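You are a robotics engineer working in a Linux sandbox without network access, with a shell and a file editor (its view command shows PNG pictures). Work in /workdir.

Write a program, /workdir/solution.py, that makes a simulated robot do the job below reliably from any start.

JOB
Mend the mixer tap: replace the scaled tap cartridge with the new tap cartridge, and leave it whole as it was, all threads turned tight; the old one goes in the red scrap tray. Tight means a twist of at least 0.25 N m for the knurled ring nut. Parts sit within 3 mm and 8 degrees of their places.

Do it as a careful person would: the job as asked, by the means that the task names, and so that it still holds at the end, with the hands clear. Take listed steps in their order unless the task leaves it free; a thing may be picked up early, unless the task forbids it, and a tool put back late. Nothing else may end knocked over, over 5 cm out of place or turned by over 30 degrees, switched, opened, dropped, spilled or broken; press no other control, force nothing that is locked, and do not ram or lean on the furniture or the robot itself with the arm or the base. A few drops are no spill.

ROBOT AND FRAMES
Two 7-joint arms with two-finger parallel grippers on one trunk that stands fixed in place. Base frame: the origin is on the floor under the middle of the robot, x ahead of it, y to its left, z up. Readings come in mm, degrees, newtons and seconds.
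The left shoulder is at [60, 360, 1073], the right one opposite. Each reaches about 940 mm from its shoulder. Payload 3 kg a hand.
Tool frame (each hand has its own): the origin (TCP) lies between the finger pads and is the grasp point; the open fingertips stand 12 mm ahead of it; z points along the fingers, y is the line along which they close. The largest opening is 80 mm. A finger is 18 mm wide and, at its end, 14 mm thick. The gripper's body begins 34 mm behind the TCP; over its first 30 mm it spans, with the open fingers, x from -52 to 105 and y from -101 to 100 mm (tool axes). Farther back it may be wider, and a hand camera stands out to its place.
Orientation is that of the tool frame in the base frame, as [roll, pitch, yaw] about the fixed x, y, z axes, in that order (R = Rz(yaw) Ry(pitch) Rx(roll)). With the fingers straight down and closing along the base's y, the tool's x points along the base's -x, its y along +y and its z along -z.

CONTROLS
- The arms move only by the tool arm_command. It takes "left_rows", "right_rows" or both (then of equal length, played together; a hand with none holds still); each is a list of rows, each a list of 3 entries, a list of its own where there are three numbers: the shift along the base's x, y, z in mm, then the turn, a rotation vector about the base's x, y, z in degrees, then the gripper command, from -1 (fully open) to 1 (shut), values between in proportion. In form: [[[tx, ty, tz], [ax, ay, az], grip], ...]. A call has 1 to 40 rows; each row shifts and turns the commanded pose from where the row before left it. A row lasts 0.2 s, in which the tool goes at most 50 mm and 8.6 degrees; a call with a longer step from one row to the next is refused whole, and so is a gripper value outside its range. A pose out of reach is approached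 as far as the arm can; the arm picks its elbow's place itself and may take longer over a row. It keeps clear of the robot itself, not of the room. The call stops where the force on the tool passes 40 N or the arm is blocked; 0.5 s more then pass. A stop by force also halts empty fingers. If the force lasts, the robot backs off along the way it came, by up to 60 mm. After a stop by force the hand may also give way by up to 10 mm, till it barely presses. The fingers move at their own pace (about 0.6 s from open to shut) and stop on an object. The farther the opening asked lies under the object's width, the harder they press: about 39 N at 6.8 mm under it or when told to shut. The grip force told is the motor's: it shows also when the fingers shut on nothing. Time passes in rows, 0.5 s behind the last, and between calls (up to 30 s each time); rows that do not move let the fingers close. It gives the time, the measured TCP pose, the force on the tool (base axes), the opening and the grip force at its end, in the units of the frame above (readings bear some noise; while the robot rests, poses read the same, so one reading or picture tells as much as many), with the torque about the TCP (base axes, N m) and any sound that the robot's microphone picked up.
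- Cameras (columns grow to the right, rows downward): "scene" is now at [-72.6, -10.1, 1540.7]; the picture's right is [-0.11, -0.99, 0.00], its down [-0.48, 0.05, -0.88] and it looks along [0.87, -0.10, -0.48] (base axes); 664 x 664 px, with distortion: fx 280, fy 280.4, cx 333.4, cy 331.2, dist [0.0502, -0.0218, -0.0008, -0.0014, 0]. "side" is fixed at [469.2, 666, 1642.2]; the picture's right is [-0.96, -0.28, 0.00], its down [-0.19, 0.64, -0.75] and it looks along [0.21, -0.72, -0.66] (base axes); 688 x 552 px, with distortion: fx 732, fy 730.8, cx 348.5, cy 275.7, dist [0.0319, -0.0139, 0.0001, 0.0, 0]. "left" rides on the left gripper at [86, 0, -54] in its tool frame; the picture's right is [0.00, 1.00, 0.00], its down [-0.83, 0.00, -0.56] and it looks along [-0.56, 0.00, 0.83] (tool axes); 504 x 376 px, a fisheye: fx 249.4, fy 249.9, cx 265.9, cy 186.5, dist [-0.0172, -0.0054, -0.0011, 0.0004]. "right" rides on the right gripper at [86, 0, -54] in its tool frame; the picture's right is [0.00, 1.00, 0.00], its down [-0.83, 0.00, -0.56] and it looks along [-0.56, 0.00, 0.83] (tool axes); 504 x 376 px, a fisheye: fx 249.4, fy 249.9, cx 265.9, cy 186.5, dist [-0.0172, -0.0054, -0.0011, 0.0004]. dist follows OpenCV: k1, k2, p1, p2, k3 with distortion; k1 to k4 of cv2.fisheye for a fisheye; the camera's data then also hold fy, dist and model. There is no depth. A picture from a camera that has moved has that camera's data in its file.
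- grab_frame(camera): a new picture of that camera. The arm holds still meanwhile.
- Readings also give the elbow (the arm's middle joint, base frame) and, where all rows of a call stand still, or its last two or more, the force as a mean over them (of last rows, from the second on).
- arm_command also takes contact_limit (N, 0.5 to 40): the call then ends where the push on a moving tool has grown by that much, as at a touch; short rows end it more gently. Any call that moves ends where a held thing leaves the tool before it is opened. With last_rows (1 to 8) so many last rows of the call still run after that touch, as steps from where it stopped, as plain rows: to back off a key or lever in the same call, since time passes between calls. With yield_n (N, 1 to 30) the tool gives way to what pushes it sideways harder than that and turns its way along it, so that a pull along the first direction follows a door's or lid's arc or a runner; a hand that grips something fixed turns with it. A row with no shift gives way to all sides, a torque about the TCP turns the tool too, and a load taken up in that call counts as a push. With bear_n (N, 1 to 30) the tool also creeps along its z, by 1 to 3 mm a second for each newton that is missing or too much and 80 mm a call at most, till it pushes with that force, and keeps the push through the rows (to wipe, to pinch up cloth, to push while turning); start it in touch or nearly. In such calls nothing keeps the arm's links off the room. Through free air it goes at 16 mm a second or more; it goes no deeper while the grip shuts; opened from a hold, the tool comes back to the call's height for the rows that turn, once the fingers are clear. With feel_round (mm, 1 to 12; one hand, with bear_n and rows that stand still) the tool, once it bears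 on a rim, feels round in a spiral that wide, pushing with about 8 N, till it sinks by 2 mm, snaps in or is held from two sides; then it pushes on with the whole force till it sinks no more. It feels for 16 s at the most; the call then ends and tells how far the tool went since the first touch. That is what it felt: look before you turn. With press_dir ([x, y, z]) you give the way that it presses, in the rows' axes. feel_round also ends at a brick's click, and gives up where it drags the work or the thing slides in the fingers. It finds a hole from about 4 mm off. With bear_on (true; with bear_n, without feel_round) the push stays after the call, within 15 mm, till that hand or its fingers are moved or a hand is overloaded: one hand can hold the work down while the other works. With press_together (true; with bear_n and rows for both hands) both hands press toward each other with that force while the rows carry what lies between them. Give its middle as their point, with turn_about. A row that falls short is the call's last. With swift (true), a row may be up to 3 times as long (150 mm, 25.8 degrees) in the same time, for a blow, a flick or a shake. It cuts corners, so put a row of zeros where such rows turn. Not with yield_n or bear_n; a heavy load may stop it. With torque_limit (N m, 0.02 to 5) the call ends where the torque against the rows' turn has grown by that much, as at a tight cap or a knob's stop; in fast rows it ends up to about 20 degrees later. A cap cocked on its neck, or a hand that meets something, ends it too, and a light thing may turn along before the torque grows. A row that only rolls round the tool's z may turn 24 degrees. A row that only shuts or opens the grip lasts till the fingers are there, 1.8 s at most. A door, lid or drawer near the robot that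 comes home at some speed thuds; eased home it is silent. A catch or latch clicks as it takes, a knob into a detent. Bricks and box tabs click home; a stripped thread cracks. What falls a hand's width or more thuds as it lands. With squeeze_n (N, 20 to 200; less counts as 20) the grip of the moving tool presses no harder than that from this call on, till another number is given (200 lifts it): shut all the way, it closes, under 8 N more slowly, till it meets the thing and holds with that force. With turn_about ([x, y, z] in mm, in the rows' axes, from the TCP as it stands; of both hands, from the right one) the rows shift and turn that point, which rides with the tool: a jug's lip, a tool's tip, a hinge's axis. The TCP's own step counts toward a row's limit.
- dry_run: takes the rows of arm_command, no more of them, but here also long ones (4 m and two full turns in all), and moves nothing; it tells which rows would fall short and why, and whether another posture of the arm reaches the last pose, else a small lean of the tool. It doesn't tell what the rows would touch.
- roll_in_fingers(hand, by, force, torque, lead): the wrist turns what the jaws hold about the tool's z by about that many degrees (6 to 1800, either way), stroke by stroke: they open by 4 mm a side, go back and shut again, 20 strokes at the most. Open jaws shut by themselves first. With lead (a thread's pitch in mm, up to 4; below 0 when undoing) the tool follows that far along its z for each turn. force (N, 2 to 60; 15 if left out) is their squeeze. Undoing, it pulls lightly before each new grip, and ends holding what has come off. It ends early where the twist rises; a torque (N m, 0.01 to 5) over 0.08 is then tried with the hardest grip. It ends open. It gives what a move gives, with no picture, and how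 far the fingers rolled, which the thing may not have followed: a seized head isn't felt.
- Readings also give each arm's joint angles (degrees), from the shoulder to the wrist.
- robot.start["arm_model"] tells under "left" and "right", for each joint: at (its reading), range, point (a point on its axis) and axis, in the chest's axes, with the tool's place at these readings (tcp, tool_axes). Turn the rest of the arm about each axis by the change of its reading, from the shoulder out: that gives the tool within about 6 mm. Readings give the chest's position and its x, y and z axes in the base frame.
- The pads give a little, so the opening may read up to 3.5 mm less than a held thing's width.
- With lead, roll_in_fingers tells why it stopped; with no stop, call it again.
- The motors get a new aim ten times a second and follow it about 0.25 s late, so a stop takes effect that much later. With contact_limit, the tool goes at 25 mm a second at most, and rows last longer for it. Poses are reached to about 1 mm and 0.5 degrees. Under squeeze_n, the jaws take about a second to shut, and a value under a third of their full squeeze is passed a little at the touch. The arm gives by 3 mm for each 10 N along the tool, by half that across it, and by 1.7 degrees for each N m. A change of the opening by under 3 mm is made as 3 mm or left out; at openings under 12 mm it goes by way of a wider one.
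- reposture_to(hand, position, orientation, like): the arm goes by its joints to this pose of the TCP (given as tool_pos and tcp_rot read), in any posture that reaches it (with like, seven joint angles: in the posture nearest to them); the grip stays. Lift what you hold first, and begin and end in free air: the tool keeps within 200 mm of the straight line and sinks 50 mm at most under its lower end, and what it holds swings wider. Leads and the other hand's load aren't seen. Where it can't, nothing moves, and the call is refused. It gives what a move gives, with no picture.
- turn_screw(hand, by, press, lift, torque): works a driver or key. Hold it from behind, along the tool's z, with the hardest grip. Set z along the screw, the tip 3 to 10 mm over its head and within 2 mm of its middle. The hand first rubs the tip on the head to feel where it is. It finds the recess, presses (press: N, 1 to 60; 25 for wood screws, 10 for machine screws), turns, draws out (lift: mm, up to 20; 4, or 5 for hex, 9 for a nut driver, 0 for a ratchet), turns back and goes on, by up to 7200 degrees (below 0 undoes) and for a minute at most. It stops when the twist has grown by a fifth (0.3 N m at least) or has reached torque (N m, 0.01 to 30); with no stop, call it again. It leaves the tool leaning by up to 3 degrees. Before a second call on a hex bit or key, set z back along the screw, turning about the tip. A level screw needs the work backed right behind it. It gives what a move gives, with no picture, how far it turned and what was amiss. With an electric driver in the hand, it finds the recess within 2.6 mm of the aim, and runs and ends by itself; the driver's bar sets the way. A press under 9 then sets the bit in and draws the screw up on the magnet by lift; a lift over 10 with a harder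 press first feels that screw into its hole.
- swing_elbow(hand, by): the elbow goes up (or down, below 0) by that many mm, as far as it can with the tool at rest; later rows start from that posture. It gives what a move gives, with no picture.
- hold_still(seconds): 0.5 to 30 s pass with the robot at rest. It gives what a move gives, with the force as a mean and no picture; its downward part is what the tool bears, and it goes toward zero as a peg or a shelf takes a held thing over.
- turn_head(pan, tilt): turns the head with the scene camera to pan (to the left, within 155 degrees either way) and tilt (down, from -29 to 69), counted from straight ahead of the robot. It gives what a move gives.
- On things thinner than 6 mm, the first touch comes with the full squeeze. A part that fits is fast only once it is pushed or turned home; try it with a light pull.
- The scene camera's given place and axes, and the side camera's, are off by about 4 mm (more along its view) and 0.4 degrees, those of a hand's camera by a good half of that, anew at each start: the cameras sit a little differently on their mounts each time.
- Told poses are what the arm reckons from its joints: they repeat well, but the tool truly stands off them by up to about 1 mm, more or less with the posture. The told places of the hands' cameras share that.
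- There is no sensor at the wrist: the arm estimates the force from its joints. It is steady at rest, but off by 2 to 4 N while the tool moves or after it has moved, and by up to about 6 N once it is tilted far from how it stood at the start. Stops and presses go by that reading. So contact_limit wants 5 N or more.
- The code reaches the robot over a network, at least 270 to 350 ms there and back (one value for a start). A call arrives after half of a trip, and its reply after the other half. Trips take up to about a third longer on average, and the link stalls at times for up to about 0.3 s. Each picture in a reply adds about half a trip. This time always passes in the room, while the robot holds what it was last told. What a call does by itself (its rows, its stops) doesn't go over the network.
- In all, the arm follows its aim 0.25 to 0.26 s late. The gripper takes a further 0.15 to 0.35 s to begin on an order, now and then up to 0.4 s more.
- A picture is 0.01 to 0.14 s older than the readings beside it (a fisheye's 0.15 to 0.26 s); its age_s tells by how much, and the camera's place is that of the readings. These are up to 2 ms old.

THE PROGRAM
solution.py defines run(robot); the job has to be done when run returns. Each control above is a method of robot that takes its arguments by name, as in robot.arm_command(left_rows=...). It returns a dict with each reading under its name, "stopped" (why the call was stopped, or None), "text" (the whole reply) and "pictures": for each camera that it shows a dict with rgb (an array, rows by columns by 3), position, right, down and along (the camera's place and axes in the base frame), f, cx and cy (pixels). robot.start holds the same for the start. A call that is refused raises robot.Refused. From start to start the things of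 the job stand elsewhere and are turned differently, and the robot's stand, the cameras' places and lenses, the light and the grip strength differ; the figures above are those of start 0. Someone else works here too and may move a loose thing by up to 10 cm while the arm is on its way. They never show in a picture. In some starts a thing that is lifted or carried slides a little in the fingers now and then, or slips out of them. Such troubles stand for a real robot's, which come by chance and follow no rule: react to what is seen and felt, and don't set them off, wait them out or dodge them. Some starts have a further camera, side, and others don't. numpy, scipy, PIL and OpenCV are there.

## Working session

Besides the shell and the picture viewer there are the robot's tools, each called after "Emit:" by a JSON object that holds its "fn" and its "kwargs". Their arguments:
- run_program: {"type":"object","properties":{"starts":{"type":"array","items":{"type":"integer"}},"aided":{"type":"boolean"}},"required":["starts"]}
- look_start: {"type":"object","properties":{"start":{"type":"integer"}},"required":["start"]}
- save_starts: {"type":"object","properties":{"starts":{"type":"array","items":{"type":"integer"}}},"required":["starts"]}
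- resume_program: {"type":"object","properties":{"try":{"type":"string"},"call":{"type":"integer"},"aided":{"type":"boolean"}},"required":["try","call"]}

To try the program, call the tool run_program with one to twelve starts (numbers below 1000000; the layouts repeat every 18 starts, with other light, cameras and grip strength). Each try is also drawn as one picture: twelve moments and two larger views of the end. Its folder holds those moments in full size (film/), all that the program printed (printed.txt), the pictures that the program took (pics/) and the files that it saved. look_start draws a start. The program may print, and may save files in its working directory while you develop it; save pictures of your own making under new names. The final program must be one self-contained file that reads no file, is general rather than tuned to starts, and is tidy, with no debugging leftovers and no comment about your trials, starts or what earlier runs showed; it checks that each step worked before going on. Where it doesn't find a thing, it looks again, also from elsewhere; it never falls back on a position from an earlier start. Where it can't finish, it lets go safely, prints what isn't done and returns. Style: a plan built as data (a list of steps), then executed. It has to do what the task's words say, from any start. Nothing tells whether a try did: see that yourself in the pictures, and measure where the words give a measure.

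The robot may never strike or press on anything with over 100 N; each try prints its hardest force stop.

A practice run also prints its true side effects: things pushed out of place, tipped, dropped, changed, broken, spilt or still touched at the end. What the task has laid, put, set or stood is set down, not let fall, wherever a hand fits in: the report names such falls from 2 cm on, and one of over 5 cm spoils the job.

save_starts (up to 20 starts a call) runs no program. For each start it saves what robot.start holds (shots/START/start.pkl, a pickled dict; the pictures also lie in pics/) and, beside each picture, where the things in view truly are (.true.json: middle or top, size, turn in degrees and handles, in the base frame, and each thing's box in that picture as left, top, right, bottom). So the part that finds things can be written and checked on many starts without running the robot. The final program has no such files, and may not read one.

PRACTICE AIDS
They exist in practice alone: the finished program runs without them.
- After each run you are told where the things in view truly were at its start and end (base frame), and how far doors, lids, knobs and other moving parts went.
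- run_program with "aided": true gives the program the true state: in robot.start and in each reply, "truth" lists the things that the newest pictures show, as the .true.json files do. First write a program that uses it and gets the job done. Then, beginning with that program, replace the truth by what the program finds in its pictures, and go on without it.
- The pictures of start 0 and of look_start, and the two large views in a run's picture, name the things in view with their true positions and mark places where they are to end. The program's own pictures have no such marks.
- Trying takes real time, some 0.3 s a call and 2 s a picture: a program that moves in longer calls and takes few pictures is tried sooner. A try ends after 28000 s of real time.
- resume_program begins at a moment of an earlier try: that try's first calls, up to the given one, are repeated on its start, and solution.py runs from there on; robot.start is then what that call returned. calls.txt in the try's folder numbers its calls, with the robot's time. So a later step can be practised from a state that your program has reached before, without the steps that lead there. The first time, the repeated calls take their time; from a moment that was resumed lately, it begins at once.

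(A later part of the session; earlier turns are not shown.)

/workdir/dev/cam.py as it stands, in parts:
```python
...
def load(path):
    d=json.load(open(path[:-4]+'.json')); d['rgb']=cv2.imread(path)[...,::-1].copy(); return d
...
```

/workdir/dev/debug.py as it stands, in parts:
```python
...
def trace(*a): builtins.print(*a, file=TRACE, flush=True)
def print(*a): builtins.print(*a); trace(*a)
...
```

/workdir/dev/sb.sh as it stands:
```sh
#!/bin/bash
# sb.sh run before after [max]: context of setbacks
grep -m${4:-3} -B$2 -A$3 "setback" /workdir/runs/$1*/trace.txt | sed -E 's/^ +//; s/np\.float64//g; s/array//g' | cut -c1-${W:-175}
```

Emit:
{"fn": "run_program", "kwargs": {"starts": [19,21,23,24,20,34], "aided": true}}

```text
start 19: the program ran to its end; ended at 893 s after 346 calls; force stops 0; side effects: none; picture: runs/025_start19/film.png
truly, at the start (base frame, mm): new tap cartridge middle [727.0, 3.0, 945.0], turned 156.0 degrees; tap dome middle [748.0, 150.0, 1036.0], turned -90.0 degrees; tap lever middle [748.0, 189.0, 1077.0], turned -90.0 degrees; tray top [778.0, -201.0, 914.0], turned -125.0 degrees
truly, at the end (base frame, mm): new tap cartridge middle [747.0, 150.0, 1041.0], turned -88.0 degrees; tap dome middle [748.0, 150.0, 1036.0], turned -105.0 degrees; tap lever middle [747.0, 189.0, 1077.0], turned -88.0 degrees; scaled tap cartridge middle [779.0, -206.0, 949.0], turned -91.0 degrees; tray top [780.0, -207.0, 914.0], turned -124.0 degrees
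truly, parts that move: top left new kitchen units drawer slides from 0 (shut) to 475 (open) mm: 0 at the start, 0 to 0 on the way, 0 at the end; second left new kitchen units drawer slides from 0 (shut) to 475 (open) mm: 0 at the start, 0 to 0 on the way, 0 at the end; top right new kitchen units drawer slides from 0 (shut) to 475 (open) mm: 0 at the start, 0 to 0 on the way, 0 at the end; second right new kitchen units drawer slides from 0 (shut) to 475 (open) mm: 0 at the start, 0 to 0 on the way, 0 at the end
find the tap and the things around it
measure where the tap stands
pull off the lever
pull off the dome
  setback: something is in the way of the dome
  setback: the dome slipped
unscrew the ring nut
put the scaled cartridge into the tray
seat the new cartridge
  setback: the key of the new cartridge is on another side
  setback: the key of the new cartridge is on another side
  setback: the key of the new cartridge is on another side
  setback: the key of the new cartridge is on another side
screw the ring nut tight
  MESS ring nut 1 -> 1
push the dome on
  setback: the dome is not where it was
  setback: the dome slipped
push the lever on
  MESS lever 2 -> 0
clear the hands
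The tap is mended.

start 21: the program ran to its end; ended at 854 s after 319 calls; force stops 0; side effects: none; picture: runs/025_start21/film.png
truly, at the start (base frame, mm): new tap cartridge middle [580.0, -25.0, 945.0], turned -76.0 degrees; tap dome middle [698.0, 100.0, 1036.0], turned -90.0 degrees; tap lever middle [698.0, 140.0, 1077.0], turned -90.0 degrees; tray top [762.0, -166.0, 914.0], turned -87.0 degrees; tap leaflet middle [889.0, 158.0, 1043.0], turned -87.0 degrees
truly, at the end (base frame, mm): new tap cartridge middle [697.0, 100.0, 1041.0], turned -90.0 degrees; tap dome middle [698.0, 100.0, 1036.0], turned 0.0 degrees; tap lever middle [698.0, 140.0, 1077.0], turned -90.0 degrees; scaled tap cartridge middle [764.0, -167.0, 949.0], turned -93.0 degrees; tray top [762.0, -166.0, 914.0], turned -87.0 degrees
truly, parts that move: top left new kitchen units drawer slides from 0 (shut) to 475 (open) mm: 0 at the start, 0 to 0 on the way, 0 at the end; second left new kitchen units drawer slides from 0 (shut) to 475 (open) mm: 0 at the start, 0 to 0 on the way, 0 at the end; top right new kitchen units drawer slides from 0 (shut) to 475 (open) mm: 0 at the start, 0 to 0 on the way, 0 at the end; second right new kitchen units drawer slides from 0 (shut) to 475 (open) mm: 0 at the start, 0 to 0 on the way, 0 at the end; third left new kitchen units drawer slides from 0 (shut) to 475 (open) mm: 0 at the start, 0 to 0 on the way, 0 at the end
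find the tap and the things around it
measure where the tap stands
pull off the lever
pull off the dome
unscrew the ring nut
put the scaled cartridge into the tray
seat the new cartridge
  setback: the jaws did not get hold of the new cartridge
screw the ring nut tight
  MESS ring nut 2 -> 2
push the dome on
  MESS dome 2 -> 1
push the lever on
  MESS lever 2 -> 0
clear the hands
The tap is mended.

start 23: the program ran to its end; ended at 1183 s after 421 calls; force stops 1, the hardest at 40 N; side effects: none; picture: runs/025_start23/film.png
truly, at the start (base frame, mm): new tap cartridge middle [728.0, -122.0, 945.0], turned -166.0 degrees; tap dome middle [648.0, 50.0, 1036.0], turned -90.0 degrees; tap lever middle [648.0, 90.0, 1077.0], turned -90.0 degrees; tray top [679.0, -265.0, 914.0], turned -90.0 degrees
truly, at the end (base frame, mm): new tap cartridge middle [647.0, 50.0, 1041.0], turned -88.0 degrees; tap dome middle [648.0, 50.0, 1036.0], turned -49.0 degrees; tap lever middle [647.0, 90.0, 1077.0], turned -89.0 degrees; scaled tap cartridge middle [679.0, -269.0, 931.0], turned 163.0 degrees; tray top [674.0, -277.0, 914.0], turned -84.0 degrees
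truly, parts that move: top left new kitchen units drawer slides from 0 (shut) to 475 (open) mm: 0 at the start, 0 to 0 on the way, 0 at the end; second left new kitchen units drawer slides from 0 (shut) to 475 (open) mm: 0 at the start, 0 to 0 on the way, 0 at the end; third left new kitchen units drawer slides from 0 (shut) to 475 (open) mm: 0 at the start, 0 to 0 on the way, 0 at the end; top right new kitchen units drawer slides from 0 (shut) to 475 (open) mm: 0 at the start, 0 to 0 on the way, 0 at the end; second right new kitchen units drawer slides from 0 (shut) to 475 (open) mm: 0 at the start, 0 to 0 on the way, 0 at the end; third right new kitchen units drawer slides from 0 (shut) to 475 (open) mm: 0 at the start, 0 to 0 on the way, 0 at the end
find the tap and the things around it
measure where the tap stands
pull off the lever
pull off the dome
unscrew the ring nut
  setback: the ring nut slipped
put the scaled cartridge into the tray
  setback: the scaled cartridge slipped
  setback: the scaled cartridge is not where it was
  setback: the scaled cartridge slipped
  setback: the jaws did not get hold of the scaled cartridge
  setback: the scaled cartridge is not where it was
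  setback: the jaws did not get hold of the scaled cartridge
  setback: the jaws did not get hold of the scaled cartridge
seat the new cartridge
  setback: the jaws did not get hold of the new cartridge
screw the ring nut tight
  MESS ring nut 2 -> 2
push the dome on
  setback: the left arm was stopped in row 1 (left hand): the force on the tool passed its limit at 40 N (the readings are from after the stop); the commanded pose is now the measured one
  setback: the dome is not where it was
  setback: the dome is not where it was
push the lever on
  setback: the lever slipped
clear the hands
The tap is mended.

start 24: the program ran to its end; ended at 725 s after 272 calls; force stops 0; side effects: none; picture: runs/025_start24/film.png
truly, at the start (base frame, mm): new tap cartridge middle [657.0, -48.0, 945.0], turned -9.0 degrees; tap dome middle [698.0, 100.0, 1036.0], turned -90.0 degrees; tap lever middle [698.0, 139.0, 1077.0], turned -90.0 degrees; tray top [808.0, -236.0, 914.0], turned -99.0 degrees; red scrap tray middle [808.0, -236.0, 922.0], turned -99.0 degrees
truly, at the end (base frame, mm): new tap cartridge middle [697.0, 99.0, 1041.0], turned -90.0 degrees; tap dome middle [698.0, 100.0, 1036.0], turned 23.0 degrees; tap lever middle [698.0, 139.0, 1077.0], turned -90.0 degrees; scaled tap cartridge middle [807.0, -237.0, 949.0], turned -90.0 degrees; tray top [808.0, -236.0, 914.0], turned -99.0 degrees
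truly, parts that move: top left new kitchen units drawer slides from 0 (shut) to 475 (open) mm: 0 at the start, 0 to 0 on the way, 0 at the end; second left new kitchen units drawer slides from 0 (shut) to 475 (open) mm: 0 at the start, 0 to 0 on the way, 0 at the end; top right new kitchen units drawer slides from 0 (shut) to 475 (open) mm: 0 at the start, 0 to 0 on the way, 0 at the end; second right new kitchen units drawer slides from 0 (shut) to 475 (open) mm: 0 at the start, 0 to 0 on the way, 0 at the end
find the tap and the things around it
measure where the tap stands
pull off the lever
pull off the dome
unscrew the ring nut
put the scaled cartridge into the tray
seat the new cartridge
  setback: the jaws did not get hold of the new cartridge
screw the ring nut tight
  setback: the jaws did not get hold of the ring nut
push the dome on
  MESS dome 2 -> 2
push the lever on
  MESS lever 1 -> 0
clear the hands
The tap is mended.

start 20: the program ran to its end; ended at 892 s after 341 calls; force stops 0; side effects: none; picture: runs/025_start20/film.png
truly, at the start (base frame, mm): new tap cartridge middle [486.0, 403.0, 945.0], turned 83.0 degrees; tap dome middle [387.0, 529.0, 1036.0], turned -45.0 degrees; tap lever middle [360.0, 557.0, 1077.0], turned -45.0 degrees; tray top [638.0, 284.0, 914.0], turned -29.0 degrees
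truly, at the end (base frame, mm): new tap cartridge middle [387.0, 528.0, 1041.0], turned -45.0 degrees; tap dome middle [387.0, 529.0, 1036.0], turned -99.0 degrees; tap lever middle [360.0, 557.0, 1077.0], turned -45.0 degrees; scaled tap cartridge middle [637.0, 283.0, 949.0], turned -45.0 degrees; tray top [638.0, 284.0, 914.0], turned -29.0 degrees
truly, parts that move: top left new kitchen units drawer slides from 0 (shut) to 475 (open) mm: 0 at the start, 0 to 0 on the way, 0 at the end; second left new kitchen units drawer slides from 0 (shut) to 475 (open) mm: 0 at the start, 0 to 0 on the way, 0 at the end; top right new kitchen units drawer slides from 0 (shut) to 475 (open) mm: 0 at the start, 0 to 0 on the way, 0 at the end; second right new kitchen units drawer slides from 0 (shut) to 475 (open) mm: 0 at the start, 0 to 0 on the way, 0 at the end
find the tap and the things around it
measure where the tap stands
pull off the lever
pull off the dome
unscrew the ring nut
put the scaled cartridge into the tray
seat the new cartridge
  MESS new cartridge 1 -> 1
screw the ring nut tight
  MESS ring nut 2 -> 2
push the dome on
  MESS dome 2 -> 2
push the lever on
  MESS lever 1 -> 0
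clear the hands
The tap is mended.

start 34: the program ran to its end; ended at 880 s after 332 calls; force stops 0; side effects: none; picture: runs/025_start34/film.png
truly, at the start (base frame, mm): new tap cartridge middle [782.0, 35.0, 945.0], turned 82.0 degrees; tap dome middle [748.0, 200.0, 1036.0], turned -90.0 degrees; tap lever middle [748.0, 240.0, 1077.0], turned -90.0 degrees; tray top [780.0, -152.0, 914.0], turned -100.0 degrees
truly, at the end (base frame, mm): new tap cartridge middle [747.0, 200.0, 1041.0], turned -90.0 degrees; tap dome middle [748.0, 200.0, 1036.0], turned -4.0 degrees; tap lever middle [748.0, 239.0, 1077.0], turned -90.0 degrees; scaled tap cartridge middle [781.0, -154.0, 949.0], turned -44.0 degrees; tray top [780.0, -152.0, 914.0], turned -100.0 degrees
truly, parts that move: top left new kitchen units drawer slides from 0 (shut) to 475 (open) mm: 0 at the start, 0 to 0 on the way, 0 at the end; second left new kitchen units drawer slides from 0 (shut) to 475 (open) mm: 0 at the start, 0 to 0 on the way, 0 at the end; top right new kitchen units drawer slides from 0 (shut) to 475 (open) mm: 0 at the start, 0 to 0 on the way, 0 at the end; second right new kitchen units drawer slides from 0 (shut) to 475 (open) mm: 0 at the start, 0 to 0 on the way, 0 at the end
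find the tap and the things around it
measure where the tap stands
pull off the lever
pull off the dome
unscrew the ring nut
put the scaled cartridge into the tray
  setback: the scaled cartridge slipped
seat the new cartridge
  setback: the jaws did not get hold of the new cartridge
screw the ring nut tight
  MESS ring nut 2 -> 2
  setback: the ring nut slipped
push the dome on
  MESS dome 2 -> 2
  setback: the dome slipped
push the lever on
  setback: the lever is not where it was
  setback: the lever slipped
clear the hands
The tap is mended.
```

```bash
cd /workdir/dev; W=190 ./sb.sh 025_start19 9 14 2; echo ......; grep -n -A14 "scaled cartridge:held" ../runs/025_start19/trace.txt | sed -E 's/^[0-9]+[-:] +//' | cut -c1-170 | tail -22
```

```text
#24 t73 l n17  [747.8, 149.9, 1089.7] yaw 0.0 tilt 0.2 F [-0.3, -0.1, 0.6] Tz 0.05 w 77.6  
#25 t76 l n12 {'contact_limit': 8} [748.8, 149.8, 1045.3] yaw -0.1 tilt 0.2 F [-1.7, 0.5, 0.6] Tz 0.04 w 77.6  
#26 t79 l n1  [749.0, 149.2, 1046.0] yaw -0.5 tilt 0.2 F [0.1, -2.2, 0.9] Tz 0.13 w 51.2  
#27 t82 l n12 {'contact_limit': 40} [748.8, 150.0, 1069.0] yaw -0.5 tilt 0.3 F [-0.2, 2.2, 1.4] Tz -0.1 w 47.6  ['heard: pop']
> rearrange dome:held
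plan_move 1 grips 32 spots 0.1s ('left', 'w', 51.2, 'grasp', ([ 0. , -0.1, 26.1]), 'picktilt 0', ([782.1, 592. , 937. ]), 'tilt 0', 'stance', 0, 'cost 37')
> carry dome:held
#28 t90 l n31  [781.3, 592.9, 967.9] yaw 0.2 tilt 0.3 F [0.6, 0.0, 0.8] Tz 0.14 w 47.2  
#29 t92 l n11 {'contact_limit': 6} [781.6, 592.0, 955.1] yaw 0.2 tilt 0.3 F [-0.8, -0.7, 1.3] Tz 0.02 w 47.2 STOP the force on the tool changed by as much 
setback: something is in the way of the dome
> recover
> check_hold dome:held
refine q 0.01 s 14 [ 0.1  0.  -1.7] [ 0.  -2.2 -0. ]
refine q 1.13 s 53 [ -1.    0.2 -12.6] [ 0. -0. -0.]
refine q 1.15 s 53 [-0.7  0.2 -7. ] [-0.  0.  0.]
< check_hold None dome [780.8 592.2 927.2] tilt 0 yaw -89.8 | TRUE#30 [780.0, 592.0, 927.0] tilt 0 yaw -82.0 held
> locate dome:held
> rearrange dome:held
plan_move 1 grips 32 spots 0.1s ('left', 'w', 51.2, 'grasp', ([-0.1, -0.8, 45.1]), 'picktilt 0', ([782.8, 592. , 956. ]), 'tilt 0', 'stance', 0, 'cost 39')
> carry dome:held
#31 t95 l n6  [783.2, 592.1, 986.7] yaw -0.3 tilt 0.4 F [-0.9, 0.6, 0.6] Tz 0.08 w 46.8  
setback: the dome slipped
> recover
> check_hold dome:held
refine q 0.92 s 42 [ 0.1  0.1 -0.2] [ 0.   0.4 -0. ]
refine q 0.92 s 42 [0.5 0.1 5.5] [ 0.   0.3 -0. ]
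refine q 0.92 s 42 [ 0.8  0.1 11.1] [ 0.   0.3 -0. ]
< check_hold None dome [782.2 592.1 958.8] tilt 0 yaw -90.3 | TRUE#33 [782.0, 592.0, 958.0] tilt 1 yaw -79.0 held
> locate dome:held
> rearrange dome:held
plan_move 1 grips 32 spots 0.1s ('left', 'w', 46.8, 'grasp', ([ 0. , -0.6, 44.7]), 'picktilt 0', ([782.6, 610.1, 955.6]), 'tilt 0', 'stance', 0, 'cost 39')
> carry dome:held
#34 t100 l n5  [782.6, 610.4, 984.7] yaw 0.2 tilt 0.2 F [-0.2, 0.3, 1.4] Tz 0.08 w 46.8  
#35 t103 l n11 {'contact_limit': 6} [782.6, 610.2, 955.2] yaw -0.2 tilt 0.1 F [-0.8, -0.1, 2.9] Tz 0.04 w 46.8  
#36 t104 l n1  [782.4, 610.1, 954.2] yaw -0.2 tilt 0.1 F [-2.0, 0.0, 2.0] Tz 0.0 w 64.8  
#37 t106 l n4  [782.5, 610.8, 999.3] yaw -0.2 tilt 0.1 F [-0.2, 0.4, 1.3] Tz 0.04 w 64.8  
......
```

```bash
cd /workdir/dev; cat > seg.sh <<'E'
#!/bin/bash
# seg.sh run from-pattern to-pattern
sed -n "/$2/,/$3/p" /workdir/runs/$1*/trace.txt | grep -v "${X:-@@@}" | sed -E 's/^ +//; s/np\.float64//g; s/array//g; s/contact_limit/cl/; s/STOP the force on the tool.*/STOPF/; s/\.[0-9]+([], ])/\1/g; s/ +/ /g' | cut -c1-${W:-165}
E
chmod +x seg.sh; X='> locate\|> inspect' ./seg.sh 025_start19 "put the scaled" "screw the ring" | head -90
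```

```text
put the scaled cartridge into the tray
#71 t194 l n28 [723, -171, 1028] yaw -30 tilt 30 F [-1, 0, 0] Tz -0 w 79 
#73 t200 l n25 [719, -185, 1028] yaw 164 tilt 29 F [-1, 0, 0] Tz -0 w 79 
fit flat q 1 s 1034 tray [ 779 -201 923] tilt 0 yaw 54 | TRUE#74 None tilt None yaw -125.0
fit flat q 1 s 1034 tray [ 779 -201 923] tilt 0 yaw -125 | TRUE#74 None tilt None yaw -125.0
< inspect True tray [ 779 -201 923] tilt 0 yaw 54 | TRUE#74 None tilt None yaw -125 loose
plan_move 440 grips 9 spots 1.3s ('right', 'w', 23, 'grasp', ([ 0. , 0. , 50]), 'picktilt 25', ([ 779, -201, 965]), 'tilt 25', 'stance', 0, 'cost 28')
> carry scaled cartridge:on the tap
> pick scaled cartridge:on the tap
#75 t213 l n35 [389, 358, 1302] yaw 0 tilt 0 F [-0, 0, 0] Tz 0 w 79 
#76 t219 r n25 [731, 139, 1098] yaw 29 tilt 25 F [-0, -0, -0] Tz 0 w 50 
#77 t222 r n12 {'cl': 8} [749, 149, 1057] yaw 30 tilt 24 F [-0, 1, 1] Tz -0 w 50 
#78 t224 r n2 [748, 150, 1057] yaw 30 tilt 24 F [-0, 1, 0] Tz -0 w 50 
#79 t226 r n1 [748, 150, 1057] yaw 30 tilt 24 F [-1, 3, 1] Tz -0 w 22 
#80 t229 r n12 {'cl': 40} [748, 150, 1080] yaw 30 tilt 24 F [-1, 1, -1] Tz -0 w 22 
#81 t235 r n26 [778, -201, 996] yaw 30 tilt 24 F [-0, 1, 1] Tz -0 w 22 
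> confirm tray:loose
refine q 1 s 409 [-4 2 0. ] [-0. 0. 0]
< confirm None tray [ 775 -198 923] tilt 0 yaw 54 | TRUE#82 None tilt None yaw -125 loose
#83 t239 r n11 {'cl': 6} [780, -201, 966] yaw 29 tilt 25 F [-2, 1, 4] Tz -0 w 22 
#84 t240 r n1 [780, -202, 965] yaw 29 tilt 25 F [-2, 1, 1] Tz -0 w 49 
#85 t242 r n4 [763, -211, 1004] yaw 29 tilt 25 F [1, -0, 1] Tz -0 w 49 
> confirm scaled cartridge:loose
refine q 0 s 44 [-2 -1 0. ] [0. 0. 0.]
< confirm None scaled cartridge [ 777 -203 949] tilt 0 yaw -90 | TRUE#86 [778, -203, 949] tilt 0 yaw -90 loose
seat the new cartridge
#87 t248 r n22 [388, -359, 1313] yaw 0 tilt 0 F [1, -0, -0] Tz -0 w 49 
#88 t254 l n23 [727, 2, 1017] yaw 0 tilt 0 F [-0, -0, 1] Tz -0 w 79 
#90 t259 l n18 [727, 3, 1017] yaw -105 tilt 0 F [-0, 1, 0] Tz 0 w 79 
#91 t260 swing_elbow {'hand': 'left', 'by': 27.205168360318567} [727, 3, 1017] [13, 45, 24, 61, -18, 76, -69] t: 260.1
fit flat q 0 s 154 new cartridge [728 2 945] tilt 0 yaw 156 | TRUE#92 [727, 3, 945] tilt 0 yaw 156.0
< inspect True new cartridge [728 2 945] tilt 0 yaw 156 | TRUE#92 [727, 3, 945] tilt 0 yaw 156 loose
plan_move 415 grips 25 spots 0.7s ('left', 'w', 23, 'grasp', ([ 0. , 0. , 50]), 'picktilt 40', ([715, -12, 940]), 'tilt 35', 'stance', 1, 'cost 63')
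> carry new cartridge:loose
> pick new cartridge:loose
#93 t267 l n11 [704, -14, 996] yaw -143 tilt 39 F [-1, 0, 0] Tz -0 w 49 
> confirm new cartridge:loose
refine q 1 s 59 [-0 0. 0. ] [-0. -0. -2]
setback: the key of the new cartridge is on another side
> recover
> fetch new cartridge:loose
> pick new cartridge:loose
#95 t272 l n20 [728, 2, 1006] yaw -26 tilt 0 F [-2, 1, 1] Tz 0 w 49 
> confirm new cartridge:loose
refine q 0 s 82 [ 0 -0 0. ] [-0. 0. 0]
setback: the key of the new cartridge is on another side
> recover
> fetch new cartridge:loose
> pick new cartridge:loose
#97 t277 l n14 [727, 1, 1006] yaw 49 tilt 0 F [-1, 0, 0] Tz 0 w 49 
> confirm new cartridge:loose
refine q 0 s 79 [0 1 0. ] [ 0. 0. -0]
setback: the key of the new cartridge is on another side
> recover
> fetch new cartridge:loose
> pick new cartridge:loose
#99 t285 l n34 [727, 2, 1006] yaw 168 tilt 0 F [-1, 0, 0] Tz -0 w 49 
#100 t287 swing_elbow {'hand': 'left', 'by': 23.3832020929151} [727, 2, 1007] [13, 46, 24, 62, -17, 74, -155] t: 286.6
> confirm new cartridge:loose
refine q 0 s 71 [-0 0 0. ] [-0. -0. -1]
setback: the key of the new cartridge is on another side
> recover
> fetch new cartridge:loose
> pick new cartridge:loose
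#102 t291 l n16 [727, 2, 1006] yaw -101 tilt 0 F [-1, 1, 0] Tz -0 w 49 
> confirm new cartridge:loose
refine q 0 s 73 [-0 -0 0. ] [ 0. -0. 1]
< confirm None new cartridge [727 2 945] tilt 0 yaw 154 | TRUE#103 [727, 3, 945] tilt 0 yaw 156 loose
#104 t295 l n12 {'cl': 8} [727, 2, 960] yaw -100 tilt 0 F [-1, 1, -0] Tz 0 w 49 
#105 t296 l n2 [727, 2, 961] yaw -101 tilt 0 F [-1, 1, 0] Tz -0 w 49 
#106 t298 l n1 [727, 2, 961] yaw -101 tilt 0 F [-2, 1, 0] Tz -0 w 22 
> offer new cartridge:held
#107 t304 l n24 [748, 150, 1137] yaw 14 tilt 0 F [-0, 0, -0] Tz -0 w 22 
> check_hold new cartridge:held
refine q 0 s 49 [0 0 2] [ 0 -1 -0]
refine q 0 s 50 [0 0 7] [ 0 -1 -0]
refine q 0 s 50 [ 1 0 12. ] [ 0 -2. -0]
< check_hold None new cartridge [ 747 150 1122. ] tilt 0 yaw -90 | TRUE#108 [748, 151, 1121] tilt 0 yaw -88 held
#109 t307 l n7 [747, 149, 1095] yaw 15 tilt 0 F [-2, -0, -0] Tz 0 w 22 
#110 t308 l n2 [749, 150, 1094] yaw 15 tilt 0 F [-0, 3, -0] Tz 0 w 22 
#111 t311 l n13 {'cl': 7} [748, 149, 1067] yaw 15 tilt 0 F [-1, 1, 0] Tz 0 w 22 STOPF
#112 t314 l n8 {'bear_n': 10} [748, 149, 1067] yaw 15 tilt 0 F [-2, 0, 9] Tz 0 w 22 
#113 t316 l n8 {'bear_n': 22} [748, 149, 1057] yaw 15 tilt 0 F [-3, 0, 18] Tz 0 w 22 
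#114 t318 l n1 [748, 149, 1057] yaw 15 tilt 0 F [-1, 1, 1] Tz 0 w 36 
#115 t319 l n3 [748, 149, 1090] yaw 15 tilt 0 F [-0, 0, -0] Tz -0 w 36 
> gauge new cartridge:on the tap
#116 t321 l n6 [748, 150, 1107] yaw -0 tilt 0 F [-3, -0, 0] Tz 0 w 36 
#117 t323 l n1 [748, 150, 1107] yaw 0 tilt 0 F [-1, 1, 0] Tz 0 w 0 
#118 t325 l n8 {'cl': 6} [748, 150, 1089] yaw 0 tilt 0 F [-1, 0, 1] Tz 0 w 0 STOPF
#119 t328 l n8 {'bear_n': 25} [748, 149, 1089] yaw -0 tilt 0 F [-5, 2, 25] Tz 0 w 0 
```

```bash
cd /workdir/dev; cat > th.py <<'E'
import pickle,sys,glob
d=pickle.load(open(glob.glob(f'/workdir/runs/{sys.argv[1]}/log.pkl')[0],'rb')); last=None
for i,(n,k,o) in enumerate(d['log'],1):
    for t in o.get('truth',[]) or []:
        if t['name']==sys.argv[2]:
            v=(t.get('centre') or t.get('top'),t.get('yaw'),t.get('tilt'))
            if v!=last: print('#%d'%i,n,v)
            last=v
E
python3 th.py 025_start19 tray; python3 th.py 025_start19 "red scrap tray"; python3 th.py 025_start19 "scaled tap cartridge" | tail -5; grep -n "^ *#9[34] " ../runs/025_start19/trace.txt
```

```text
#1 arm_command ([778.0, -201.0, 914.0], -125.0, None)
#233 arm_command ([780.0, -207.0, 914.0], -124.0, None)
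#2 arm_command ([778.0, -201.0, 922.0], -125.0, 0)
#233 arm_command ([780.0, -207.0, 922.0], -124.0, 0)
#82 grab_frame ([777.0, -203.0, 979.0], -90.0, 1)
#83 arm_command ([778.0, -203.0, 949.0], -90.0, 1)
#84 arm_command ([778.0, -203.0, 949.0], -90.0, 0)
#233 arm_command ([779.0, -206.0, 949.0], -91.0, 0)
162:    #93 t267 l n11  [704.0, -14.9, 996.0] yaw -143.5 tilt 39.9 F [-1.3, 0.4, 0.5] Tz -0.02 w 49.8  
```

```bash
cd /workdir/dev; X='> locate\|> inspect\|> recover\|> fetch\|> carry\|> rearr\|> confirm' ./seg.sh 025_start23 "put the scaled" "screw the ring" | head -150 | cut -c1-150
```

```text
put the scaled cartridge into the tray
#82 t226 l n32 [620, -247, 1029] yaw -14 tilt 30 F [1, 2, 0] Tz -0 w 80 
#84 t230 l n13 [665, -204, 1029] yaw -75 tilt 30 F [-0, 1, -0] Tz 0 w 80 
#85 t232 swing_elbow {'hand': 'left', 'by': 24.761507036520925} [665, -204, 1028] [22, 45, 26, 70, -1, 42, -36] t: 231.5
fit flat q 1 s 811 tray [ 679 -264 922] tilt 0 yaw 89 | TRUE#86 None tilt None yaw -90.0
fit flat q 1 s 811 tray [ 679 -264 922] tilt 0 yaw 89 | TRUE#86 None tilt None yaw -90.0
< inspect True tray [ 679 -264 922] tilt 0 yaw 89 | TRUE#86 None tilt None yaw -90 loose
plan_move 726 grips 9 spots 0.5s ('right', 'w', 23, 'grasp', ([ 0. , 0. , 50]), 'picktilt 0', ([ 679, -264, 964]), 'tilt 0', 'stance', 0, 'cost 11')
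> pick scaled cartridge:on the tap
#87 t243 l n28 [390, 359, 1266] yaw -0 tilt 0 F [0, -1, -0] Tz 0 w 80 
#88 t251 r n32 [647, 48, 1101] yaw 179 tilt 0 F [-1, 0, -0] Tz 0 w 49 
#89 t254 r n12 {'cl': 8} [647, 48, 1057] yaw -179 tilt 0 F [0, 0, 1] Tz 0 w 49 
#90 t256 r n1 [647, 49, 1057] yaw -179 tilt 0 F [0, 0, 1] Tz 0 w 22 
#91 t259 r n12 {'cl': 40} [646, 48, 1081] yaw -179 tilt 0 F [-0, 0, -0] Tz 0 w 22 
#92 t263 r n24 [672, -188, 1011] yaw 157 tilt 0 F [-0, 0, 0] Tz 0 w 0 STOP the held thing left the tool; the comman 
setback: the scaled cartridge slipped
#94 t271 r n21 [672, -187, 1080] yaw 30 tilt 0 F [-1, -0, 0] Tz 0 w 80 
fit flat q 0 s 23 scaled cartridge [ 778 -385 927] tilt 90 yaw 174 | TRUE#95 [720, -186, 929] tilt 90 yaw -122.0
fit flat q -0 s 31 scaled cartridge [ 881 -311 927] tilt 90 yaw -176 | TRUE#95 [720, -186, 929] tilt 90 yaw -122.0
fit flat q -0 s 15 scaled cartridge [ 667 -438 927] tilt 90 yaw -165 | TRUE#95 [720, -186, 929] tilt 90 yaw -122.0
#96 t278 r n19 [389, -360, 1348] yaw -0 tilt 0 F [-1, 0, 0] Tz 0 w 80 
#97 t284 l n25 [630, -115, 1057] yaw -60 tilt 29 F [0, 2, -0] Tz -0 w 80 
fit flat q 0 s 24 scaled cartridge [ 720 -187 927] tilt 90 yaw -121 | TRUE#98 [720, -186, 929] tilt 90 yaw -122.0
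fit flat q -0 s -4 scaled cartridge [767 809 960] tilt 90 yaw 0 | TRUE#98 [720, -186, 929] tilt 90 yaw -122.0
#99 t288 l n7 [695, -145, 1013] yaw -59 tilt 30 F [1, 2, 1] Tz -0 w 80 
#101 t293 l n20 [672, -186, 1011] yaw 180 tilt 30 F [1, 1, 0] Tz 0 w 80 
fit flat q 0 s 64 scaled cartridge [ 720 -186 927] tilt 90 yaw -121 | TRUE#102 [720, -186, 929] tilt 90 yaw -122.0
fit flat q 0 s 64 scaled cartridge [ 720 -186 927] tilt 90 yaw -121 | TRUE#102 [720, -186, 929] tilt 90 yaw -122.0
fit flat q -0 s -6 scaled cartridge [817 943 927] tilt 90 yaw 88 | TRUE#102 [720, -186, 929] tilt 90 yaw -122.0
fit lean q 0 s 64 scaled cartridge [ 720 -186 927] tilt 89 yaw 58 | TRUE#102 [720, -186, 929] tilt 90 yaw -122.0
< inspect True scaled cartridge [ 720 -186 927] tilt 90 yaw -121 | TRUE#102 [720, -186, 929] tilt 90 yaw -122 loose
plan_move 0 grips 9 spots 0.0s None
plan_move 0 grips 48 spots 0.0s None
plan_move 62 grips 48 spots 1.2s ('right', 'w', 72, 'grasp', ([ 5, 0, 19]), 'picktilt 10', ([ 656, -485, 933]), 'tilt 10', 'stance', 1, 'cost 103')
> pick scaled cartridge:loose
#103 t308 l n34 [389, 360, 1266] yaw -0 tilt 0 F [0, -2, 1] Tz 0 w 80 
#104 t313 r n21 [699, -181, 977] yaw 14 tilt 9 F [0, 1, -0] Tz 0 w 80 
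refine q 0 s 20 [1 3 0. ] [ 0. -0. -2]
setback: the scaled cartridge is not where it was
#106 t316 r n8 [720, -186, 1003] yaw 45 tilt 0 F [-0, 0, 0] Tz 0 w 80 
#108 t321 r n18 [720, -185, 1003] yaw -60 tilt 0 F [-1, 1, 1] Tz 0 w 80 
#109 t323 swing_elbow {'hand': 'right', 'by': 18.574681260033458} [720, -186, 1002] [37, 30, -28, 90, 15, 63, 65] t: 322.7
fit flat q -0 s 49 scaled cartridge [ 783 -260 947] tilt 90 yaw 58 | TRUE#110 [720, -186, 929] tilt 90 yaw -122.0
fit flat q -0 s 51 scaled cartridge [ 792 -264 952] tilt 90 yaw -98 | TRUE#110 [720, -186, 929] tilt 90 yaw -122.0
fit flat q 0 s 46 scaled cartridge [ 721 -183 927] tilt 90 yaw -121 | TRUE#110 [720, -186, 929] tilt 90 yaw -122.0
fit lean q 0 s 48 scaled cartridge [ 721 -183 927] tilt 90 yaw -121 | TRUE#110 [720, -186, 929] tilt 90 yaw -122.0
< inspect False scaled cartridge [ 720 -186 927] tilt 90 yaw -121 | TRUE#110 [720, -186, 929] tilt 90 yaw -122 glimpsed
#111 t332 r n13 [719, -186, 1080] yaw 0 tilt 0 F [0, 0, -0] Tz 0 w 80 
fit flat q 0 s 20 scaled cartridge [ 783 -380 927] tilt 90 yaw -179 | TRUE#112 [720, -186, 929] tilt 90 yaw -122.0
fit flat q -0 s 27 scaled cartridge [ 665 -446 945] tilt 0 yaw -180 | TRUE#112 [720, -186, 929] tilt 90 yaw -122.0
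fit flat q 0 s 30 scaled cartridge [ 720 -183 927] tilt 90 yaw -121 | TRUE#112 [720, -186, 929] tilt 90 yaw -122.0
#113 t336 r n7 [721, -183, 1025] yaw -15 tilt 0 F [0, 1, 1] Tz 0 w 80 
#115 t343 r n23 [721, -183, 1002] yaw 135 tilt 0 F [0, 0, 1] Tz 0 w 80 
fit flat q 0 s 48 scaled cartridge [ 722. -183 927] tilt 90 yaw -120 | TRUE#116 [720, -186, 929] tilt 90 yaw -122.0
fit flat q 0 s 48 scaled cartridge [ 722. -183 927] tilt 90 yaw -120 | TRUE#116 [720, -186, 929] tilt 90 yaw -122.0
fit flat q -0 s 27 scaled cartridge [ 842 -285 927] tilt 90 yaw -112 | TRUE#116 [720, -186, 929] tilt 90 yaw -122.0
fit lean q 0 s 54 scaled cartridge [ 721 -183 925] tilt 89 yaw -121 | TRUE#116 [720, -186, 929] tilt 90 yaw -122.0
< inspect True scaled cartridge [ 721 -183 925] tilt 89 yaw -121 | TRUE#116 [720, -186, 929] tilt 90 yaw -122 loose
plan_move 0 grips 9 spots 0.0s None
plan_move 0 grips 48 spots 0.0s None
plan_move 12 grips 48 spots 0.4s ('right', 'w', 72, 'grasp', ([-4, 17, 20]), 'picktilt 0', ([ 653. , -470, 946]), 'tilt 0', 'stance', 1, 'cost 118')
> pick scaled cartridge:loose
#117 t352 r n8 [709, -175, 988] yaw 105 tilt 0 F [-0, 0, 1] Tz 0 w 80 
refine q 0 s 32 [0 0 0. ] [ 0. -0. -0]
< confirm None scaled cartridge [ 721 -183 925] tilt 89 yaw -121 | TRUE#118 [720, -186, 929] tilt 90 yaw -122 loose
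#119 t356 r n12 {'cl': 8} [709, -175, 944] yaw 105 tilt 0 F [-0, 0, 1] Tz 0 w 80 
#120 t358 r n1 [708, -175, 944] yaw 105 tilt 0 F [-0, 1, 1] Tz 0 w 46 
#121 t362 r n25 [672, -369, 988] yaw 6 tilt 0 F [0, 0, 1] Tz 0 w 6 STOP the held thing left the tool; the comman 
setback: the scaled cartridge slipped
#123 t368 r n14 [662, -381, 1080] yaw -59 tilt 0 F [-0, 0, -0] Tz 0 w 80 
fit flat q -0 s 27 scaled cartridge [ 915. -249 927] tilt 90 yaw 84 | TRUE#124 [664, -339, 928] tilt 90 yaw 89.0
fit flat q 0 s 19 scaled cartridge [ 659 -336 938] tilt 90 yaw 90 | TRUE#124 [664, -339, 928] tilt 90 yaw 89.0
fit flat q -0 s 4 scaled cartridge [ 855 -554 927] tilt 90 yaw 165 | TRUE#124 [664, -339, 928] tilt 90 yaw 89.0
#125 t373 r n11 [659, -336, 1013] yaw -15 tilt 0 F [-0, 0, 0] Tz -0 w 80 
#127 t379 r n21 [659, -336, 1013] yaw 120 tilt 0 F [-0, 0, 1] Tz 0 w 80 
fit flat q 0 s 60 scaled cartridge [ 665. -337 927] tilt 90 yaw 90 | TRUE#128 [664, -339, 928] tilt 90 yaw 89.0
fit flat q 0 s 60 scaled cartridge [ 665. -337 927] tilt 90 yaw 89 | TRUE#128 [664, -339, 928] tilt 90 yaw 89.0
fit flat q -0 s 7 scaled cartridge [ 644 -506 927] tilt 90 yaw 125 | TRUE#128 [664, -339, 928] tilt 90 yaw 89.0
fit lean q 0 s 58 scaled cartridge [ 664 -337 928] tilt 87 yaw -82 | TRUE#128 [664, -339, 928] tilt 90 yaw 89.0
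< inspect True scaled cartridge [ 665. -337 927] tilt 90 yaw 89 | TRUE#128 [664, -339, 928] tilt 90 yaw 89 loose
plan_move 11 grips 9 spots 0.0s ('right', 'w', 23, 'grasp', ([ 0. , 0. , 50]), 'picktilt 0', ([ 664, -264, 931]), 'tilt 0', 'stance', 1, 'cost 38')
> pick scaled cartridge:loose
#129 t391 r n20 [650, -338, 972] yaw 0 tilt 0 F [0, 0, -1] Tz 0 w 49 
refine q 0 s 36 [-4 -0 0. ] [0. 0. 0]
< confirm None scaled cartridge [ 660 -338 927] tilt 90 yaw 90 | TRUE#130 [664, -339, 928] tilt 90 yaw 89 loose
#131 t393 r n2 [645, -337, 972] yaw 0 tilt 0 F [-0, 2, -0] Tz 0 w 49 
#132 t397 r n12 {'cl': 8} [645, -339, 928] yaw 0 tilt 0 F [-1, 0, 0] Tz 0 w 49 
#133 t403 r n1 [645, -339, 928] yaw 0 tilt 0 F [0, 0, -1] Tz 0 w 14 
setback: the jaws did not get hold of the scaled cartridge
#134 t404 r n1 [645, -339, 928] yaw 0 tilt 0 F [-0, 0, -1] Tz 0 w 28 
#135 t406 r n4 [644, -339, 973] yaw 0 tilt 0 F [-1, 2, 0] Tz 0 w 28 
#136 t408 r n6 [661, -338, 1002] yaw 14 tilt 0 F [-2, 0, 0] Tz 0 w 79 
#138 t414 r n21 [660, -338, 1025] yaw 149 tilt 0 F [-0, 0, -2] Tz 0 w 79 
fit flat q 0 s 54 scaled cartridge [ 678 -347 927] tilt 90 yaw 73 | TRUE#139 [679, -349, 927] tilt 90 yaw -107.0
fit flat q 0 s 54 scaled cartridge [ 678 -347 927] tilt 90 yaw 73 | TRUE#139 [679, -349, 927] tilt 90 yaw -107.0
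fit flat q -0 s 27 scaled cartridge [ 835 -246 927] tilt 90 yaw -110 | TRUE#139 [679, -349, 927] tilt 90 yaw -107.0
fit lean q 0 s 63 scaled cartridge [ 678 -346 925] tilt 90 yaw -106 | TRUE#139 [679, -349, 927] tilt 90 yaw -107.0
< inspect True scaled cartridge [ 678 -346 925] tilt 90 yaw -106 | TRUE#139 [679, -349, 927] tilt 90 yaw -107 loose
plan_move 0 grips 9 spots 0.0s None
plan_move 0 grips 48 spots 0.0s None
plan_move 615 grips 48 spots 1.0s ('right', 'w', 72, 'grasp', ([ 0., 0., 20.]), 'picktilt 0', ([ 634, -546, 928]), 'tilt 0', 'stance', 1, 'cost 92')
> pick scaled cartridge:loose
#140 t428 r n33 [692, -349, 971] yaw -74 tilt 0 F [-0, 0, 1] Tz 0 w 79 
refine q 0 s 20 [-0 -2 0. ] [0. 0. 0]
setback: the scaled cartridge is not where it was
#142 t432 r n14 [678, -346, 999] yaw 0 tilt 0 F [-0, 2, 0] Tz -0 w 79 
#144 t437 r n16 [678, -346, 1000] yaw 90 tilt 0 F [-0, -0, -0] Tz 0 w 79 
fit flat q 0 s 57 scaled cartridge [ 679 -348. 927] tilt 90 yaw 72 | TRUE#145 [679, -349, 927] tilt 90 yaw -107.0
fit flat q 0 s 57 scaled cartridge [ 679 -348. 927] tilt 90 yaw 72 | TRUE#145 [679, -349, 927] tilt 90 yaw -107.0
fit flat q -0 s 8 scaled cartridge [ 656 -495 927] tilt 90 yaw -172 | TRUE#145 [679, -349, 927] tilt 90 yaw -107.0
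fit lean q 0 s 58 scaled cartridge [ 678 -347 928] tilt 87 yaw 74 | TRUE#145 [679, -349, 927] tilt 90 yaw -107.0
< inspect True scaled cartridge [ 679 -348. 927] tilt 90 yaw 72 | TRUE#145 [679, -349, 927] tilt 90 yaw -107 loose
plan_move 1 grips 9 spots 0.3s ('right', 'w', 70, 'grasp', ([ 0., 0., 35.]), 'picktilt 0', ([ 679, -264, 931]), 'tilt 0', 'stance', 1, 'cost 95')
> pick scaled cartridge:loose
#146 t445 r n7 [678, -348, 974] yaw 72 tilt 0 F [-0, 0, 0] Tz 0 w 79 
refine q 0 s 22 [-1. -0 0. ] [ 0. -0. 0]
< confirm None scaled cartridge [ 679 -348. 927] tilt 90 yaw 72 | TRUE#147 [679, -349, 927] tilt 90 yaw -107 loose
#148 t448 r n12 {'cl': 8} [679, -347, 947] yaw 72 tilt 0 F [-0, -0, 1] Tz 0 w 79 STOPF
setback: the jaws did not get hold of the scaled cartridge
#149 t450 r n4 [678, -347, 992] yaw 72 tilt 0 F [-1, 0, 0] Tz -0 w 79 
#150 t453 r n12 [680, -348, 1002] yaw 135 tilt 0 F [-0, 0, 0] Tz 0 w 79 
#152 t458 r n16 [678, -348, 1025] yaw 44 tilt 0 F [-0, 1, -1] Tz 0 w 79 
fit flat q 0 s 52 scaled cartridge [ 679 -347 927] tilt 90 yaw 72 | TRUE#153 [679, -349, 927] tilt 90 yaw 71.0
fit flat q 0 s 52 scaled cartridge [ 679 -347 927] tilt 90 yaw 72 | TRUE#153 [679, -349, 927] tilt 90 yaw 71.0
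fit flat q 0 s 57 scaled cartridge [ 858 -250 927] tilt 90 yaw -116 | TRUE#153 [679, -349, 927] tilt 90 yaw 71.0
fit lean q 0 s 58 scaled cartridge [ 679 -346 926. ] tilt 90 yaw 72 | TRUE#153 [679, -349, 927] tilt 90 yaw 71.0
< inspect False scaled cartridge [ 679 -348. 927] tilt 90 yaw 72 | TRUE#153 [679, -349, 927] tilt 90 yaw 71 glimpsed
#154 t466 r n7 [679, -347, 1080] yaw 59 tilt 0 F [-0, 0, -1] Tz 0 w 79 
fit flat q 0 s 21 scaled cartridge [ 832 -241 927] tilt 90 yaw 104 | TRUE#155 [679, -349, 927] tilt 90 yaw 71.0
fit flat q 0 s 31 scaled cartridge [ 679 -347 927] tilt 90 yaw 72 | TRUE#155 [679, -349, 927] tilt 90 yaw 71.0
fit flat q -0 s -3 scaled cartridge [ 858 -539 927] tilt 90 yaw 11 | TRUE#155 [679, -349, 927] tilt 90 yaw 71.0
#156 t472 r n13 [679, -347, 1003] yaw 0 tilt 0 F [0, -0, -0] Tz 0 w 79 
#158 t477 r n19 [679, -348, 1002] yaw 120 tilt 0 F [0, 1, -0] Tz 0 w 79 
fit flat q 0 s 56 scaled cartridge [ 679 -347 927] tilt 90 yaw 73 | TRUE#159 [679, -349, 927] tilt 90 yaw 71.0
fit flat q 0 s 56 scaled cartridge [ 679 -347 927] tilt 90 yaw 73 | TRUE#159 [679, -349, 927] tilt 90 yaw 71.0
fit flat q -0 s 1 scaled cartridge [ 674 -514 945] tilt 0 yaw -180 | TRUE#159 [679, -349, 927] tilt 90 yaw 71.0
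fit lean q 0 s 58 scaled cartridge [ 679 -347 927] tilt 88 yaw 74 | TRUE#159 [679, -349, 927] tilt 90 yaw 71.0
< inspect True scaled cartridge [ 679 -347 927] tilt 90 yaw 73 | TRUE#159 [679, -349, 927] tilt 90 yaw 71 loose
plan_move 1 grips 9 spots 0.3s ('right', 'w', 70, 'grasp', ([ 0., 0., 35.]), 'picktilt 0', ([ 679, -264, 931]), 'tilt 0', 'stance', 1, 'cost 101')
> pick scaled cartridge:loose
#160 t486 r n10 [679, -346, 973] yaw 73 tilt 0 F [-0, 1, 0] Tz 0 w 79 
refine q 0 s 23 [-1. -0 0. ] [-0. 0. -0]
< confirm None scaled cartridge [ 679 -347 927] tilt 90 yaw 73 | TRUE#161 [679, -349, 927] tilt 90 yaw 71 loose
#162 t489 r n12 {'cl': 8} [680, -347, 947] yaw 73 tilt 0 F [-1, 1, 1] Tz 0 w 79 STOPF
setback: the jaws did not get hold of the scaled cartridge
#163 t491 r n4 [680, -347, 992] yaw 73 tilt 0 F [-0, 0, -1] Tz 0 w 79 
#164 t494 r n10 [679, -346, 1025] yaw 29 tilt 0 F [-1, 0, -0] Tz 0 w 79 
#166 t500 r n20 [679, -347, 1002] yaw 150 tilt 0 F [-1, 1, 1] Tz 0 w 79 
fit flat q 0 s 49 scaled cartridge [ 679 -347 927] tilt 90 yaw 73 | TRUE#167 [679, -349, 927] tilt 90 yaw 71.0
fit flat q 0 s 49 scaled cartridge [ 679 -347 927] tilt 90 yaw 73 | TRUE#167 [679, -349, 927] tilt 90 yaw 71.0
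```

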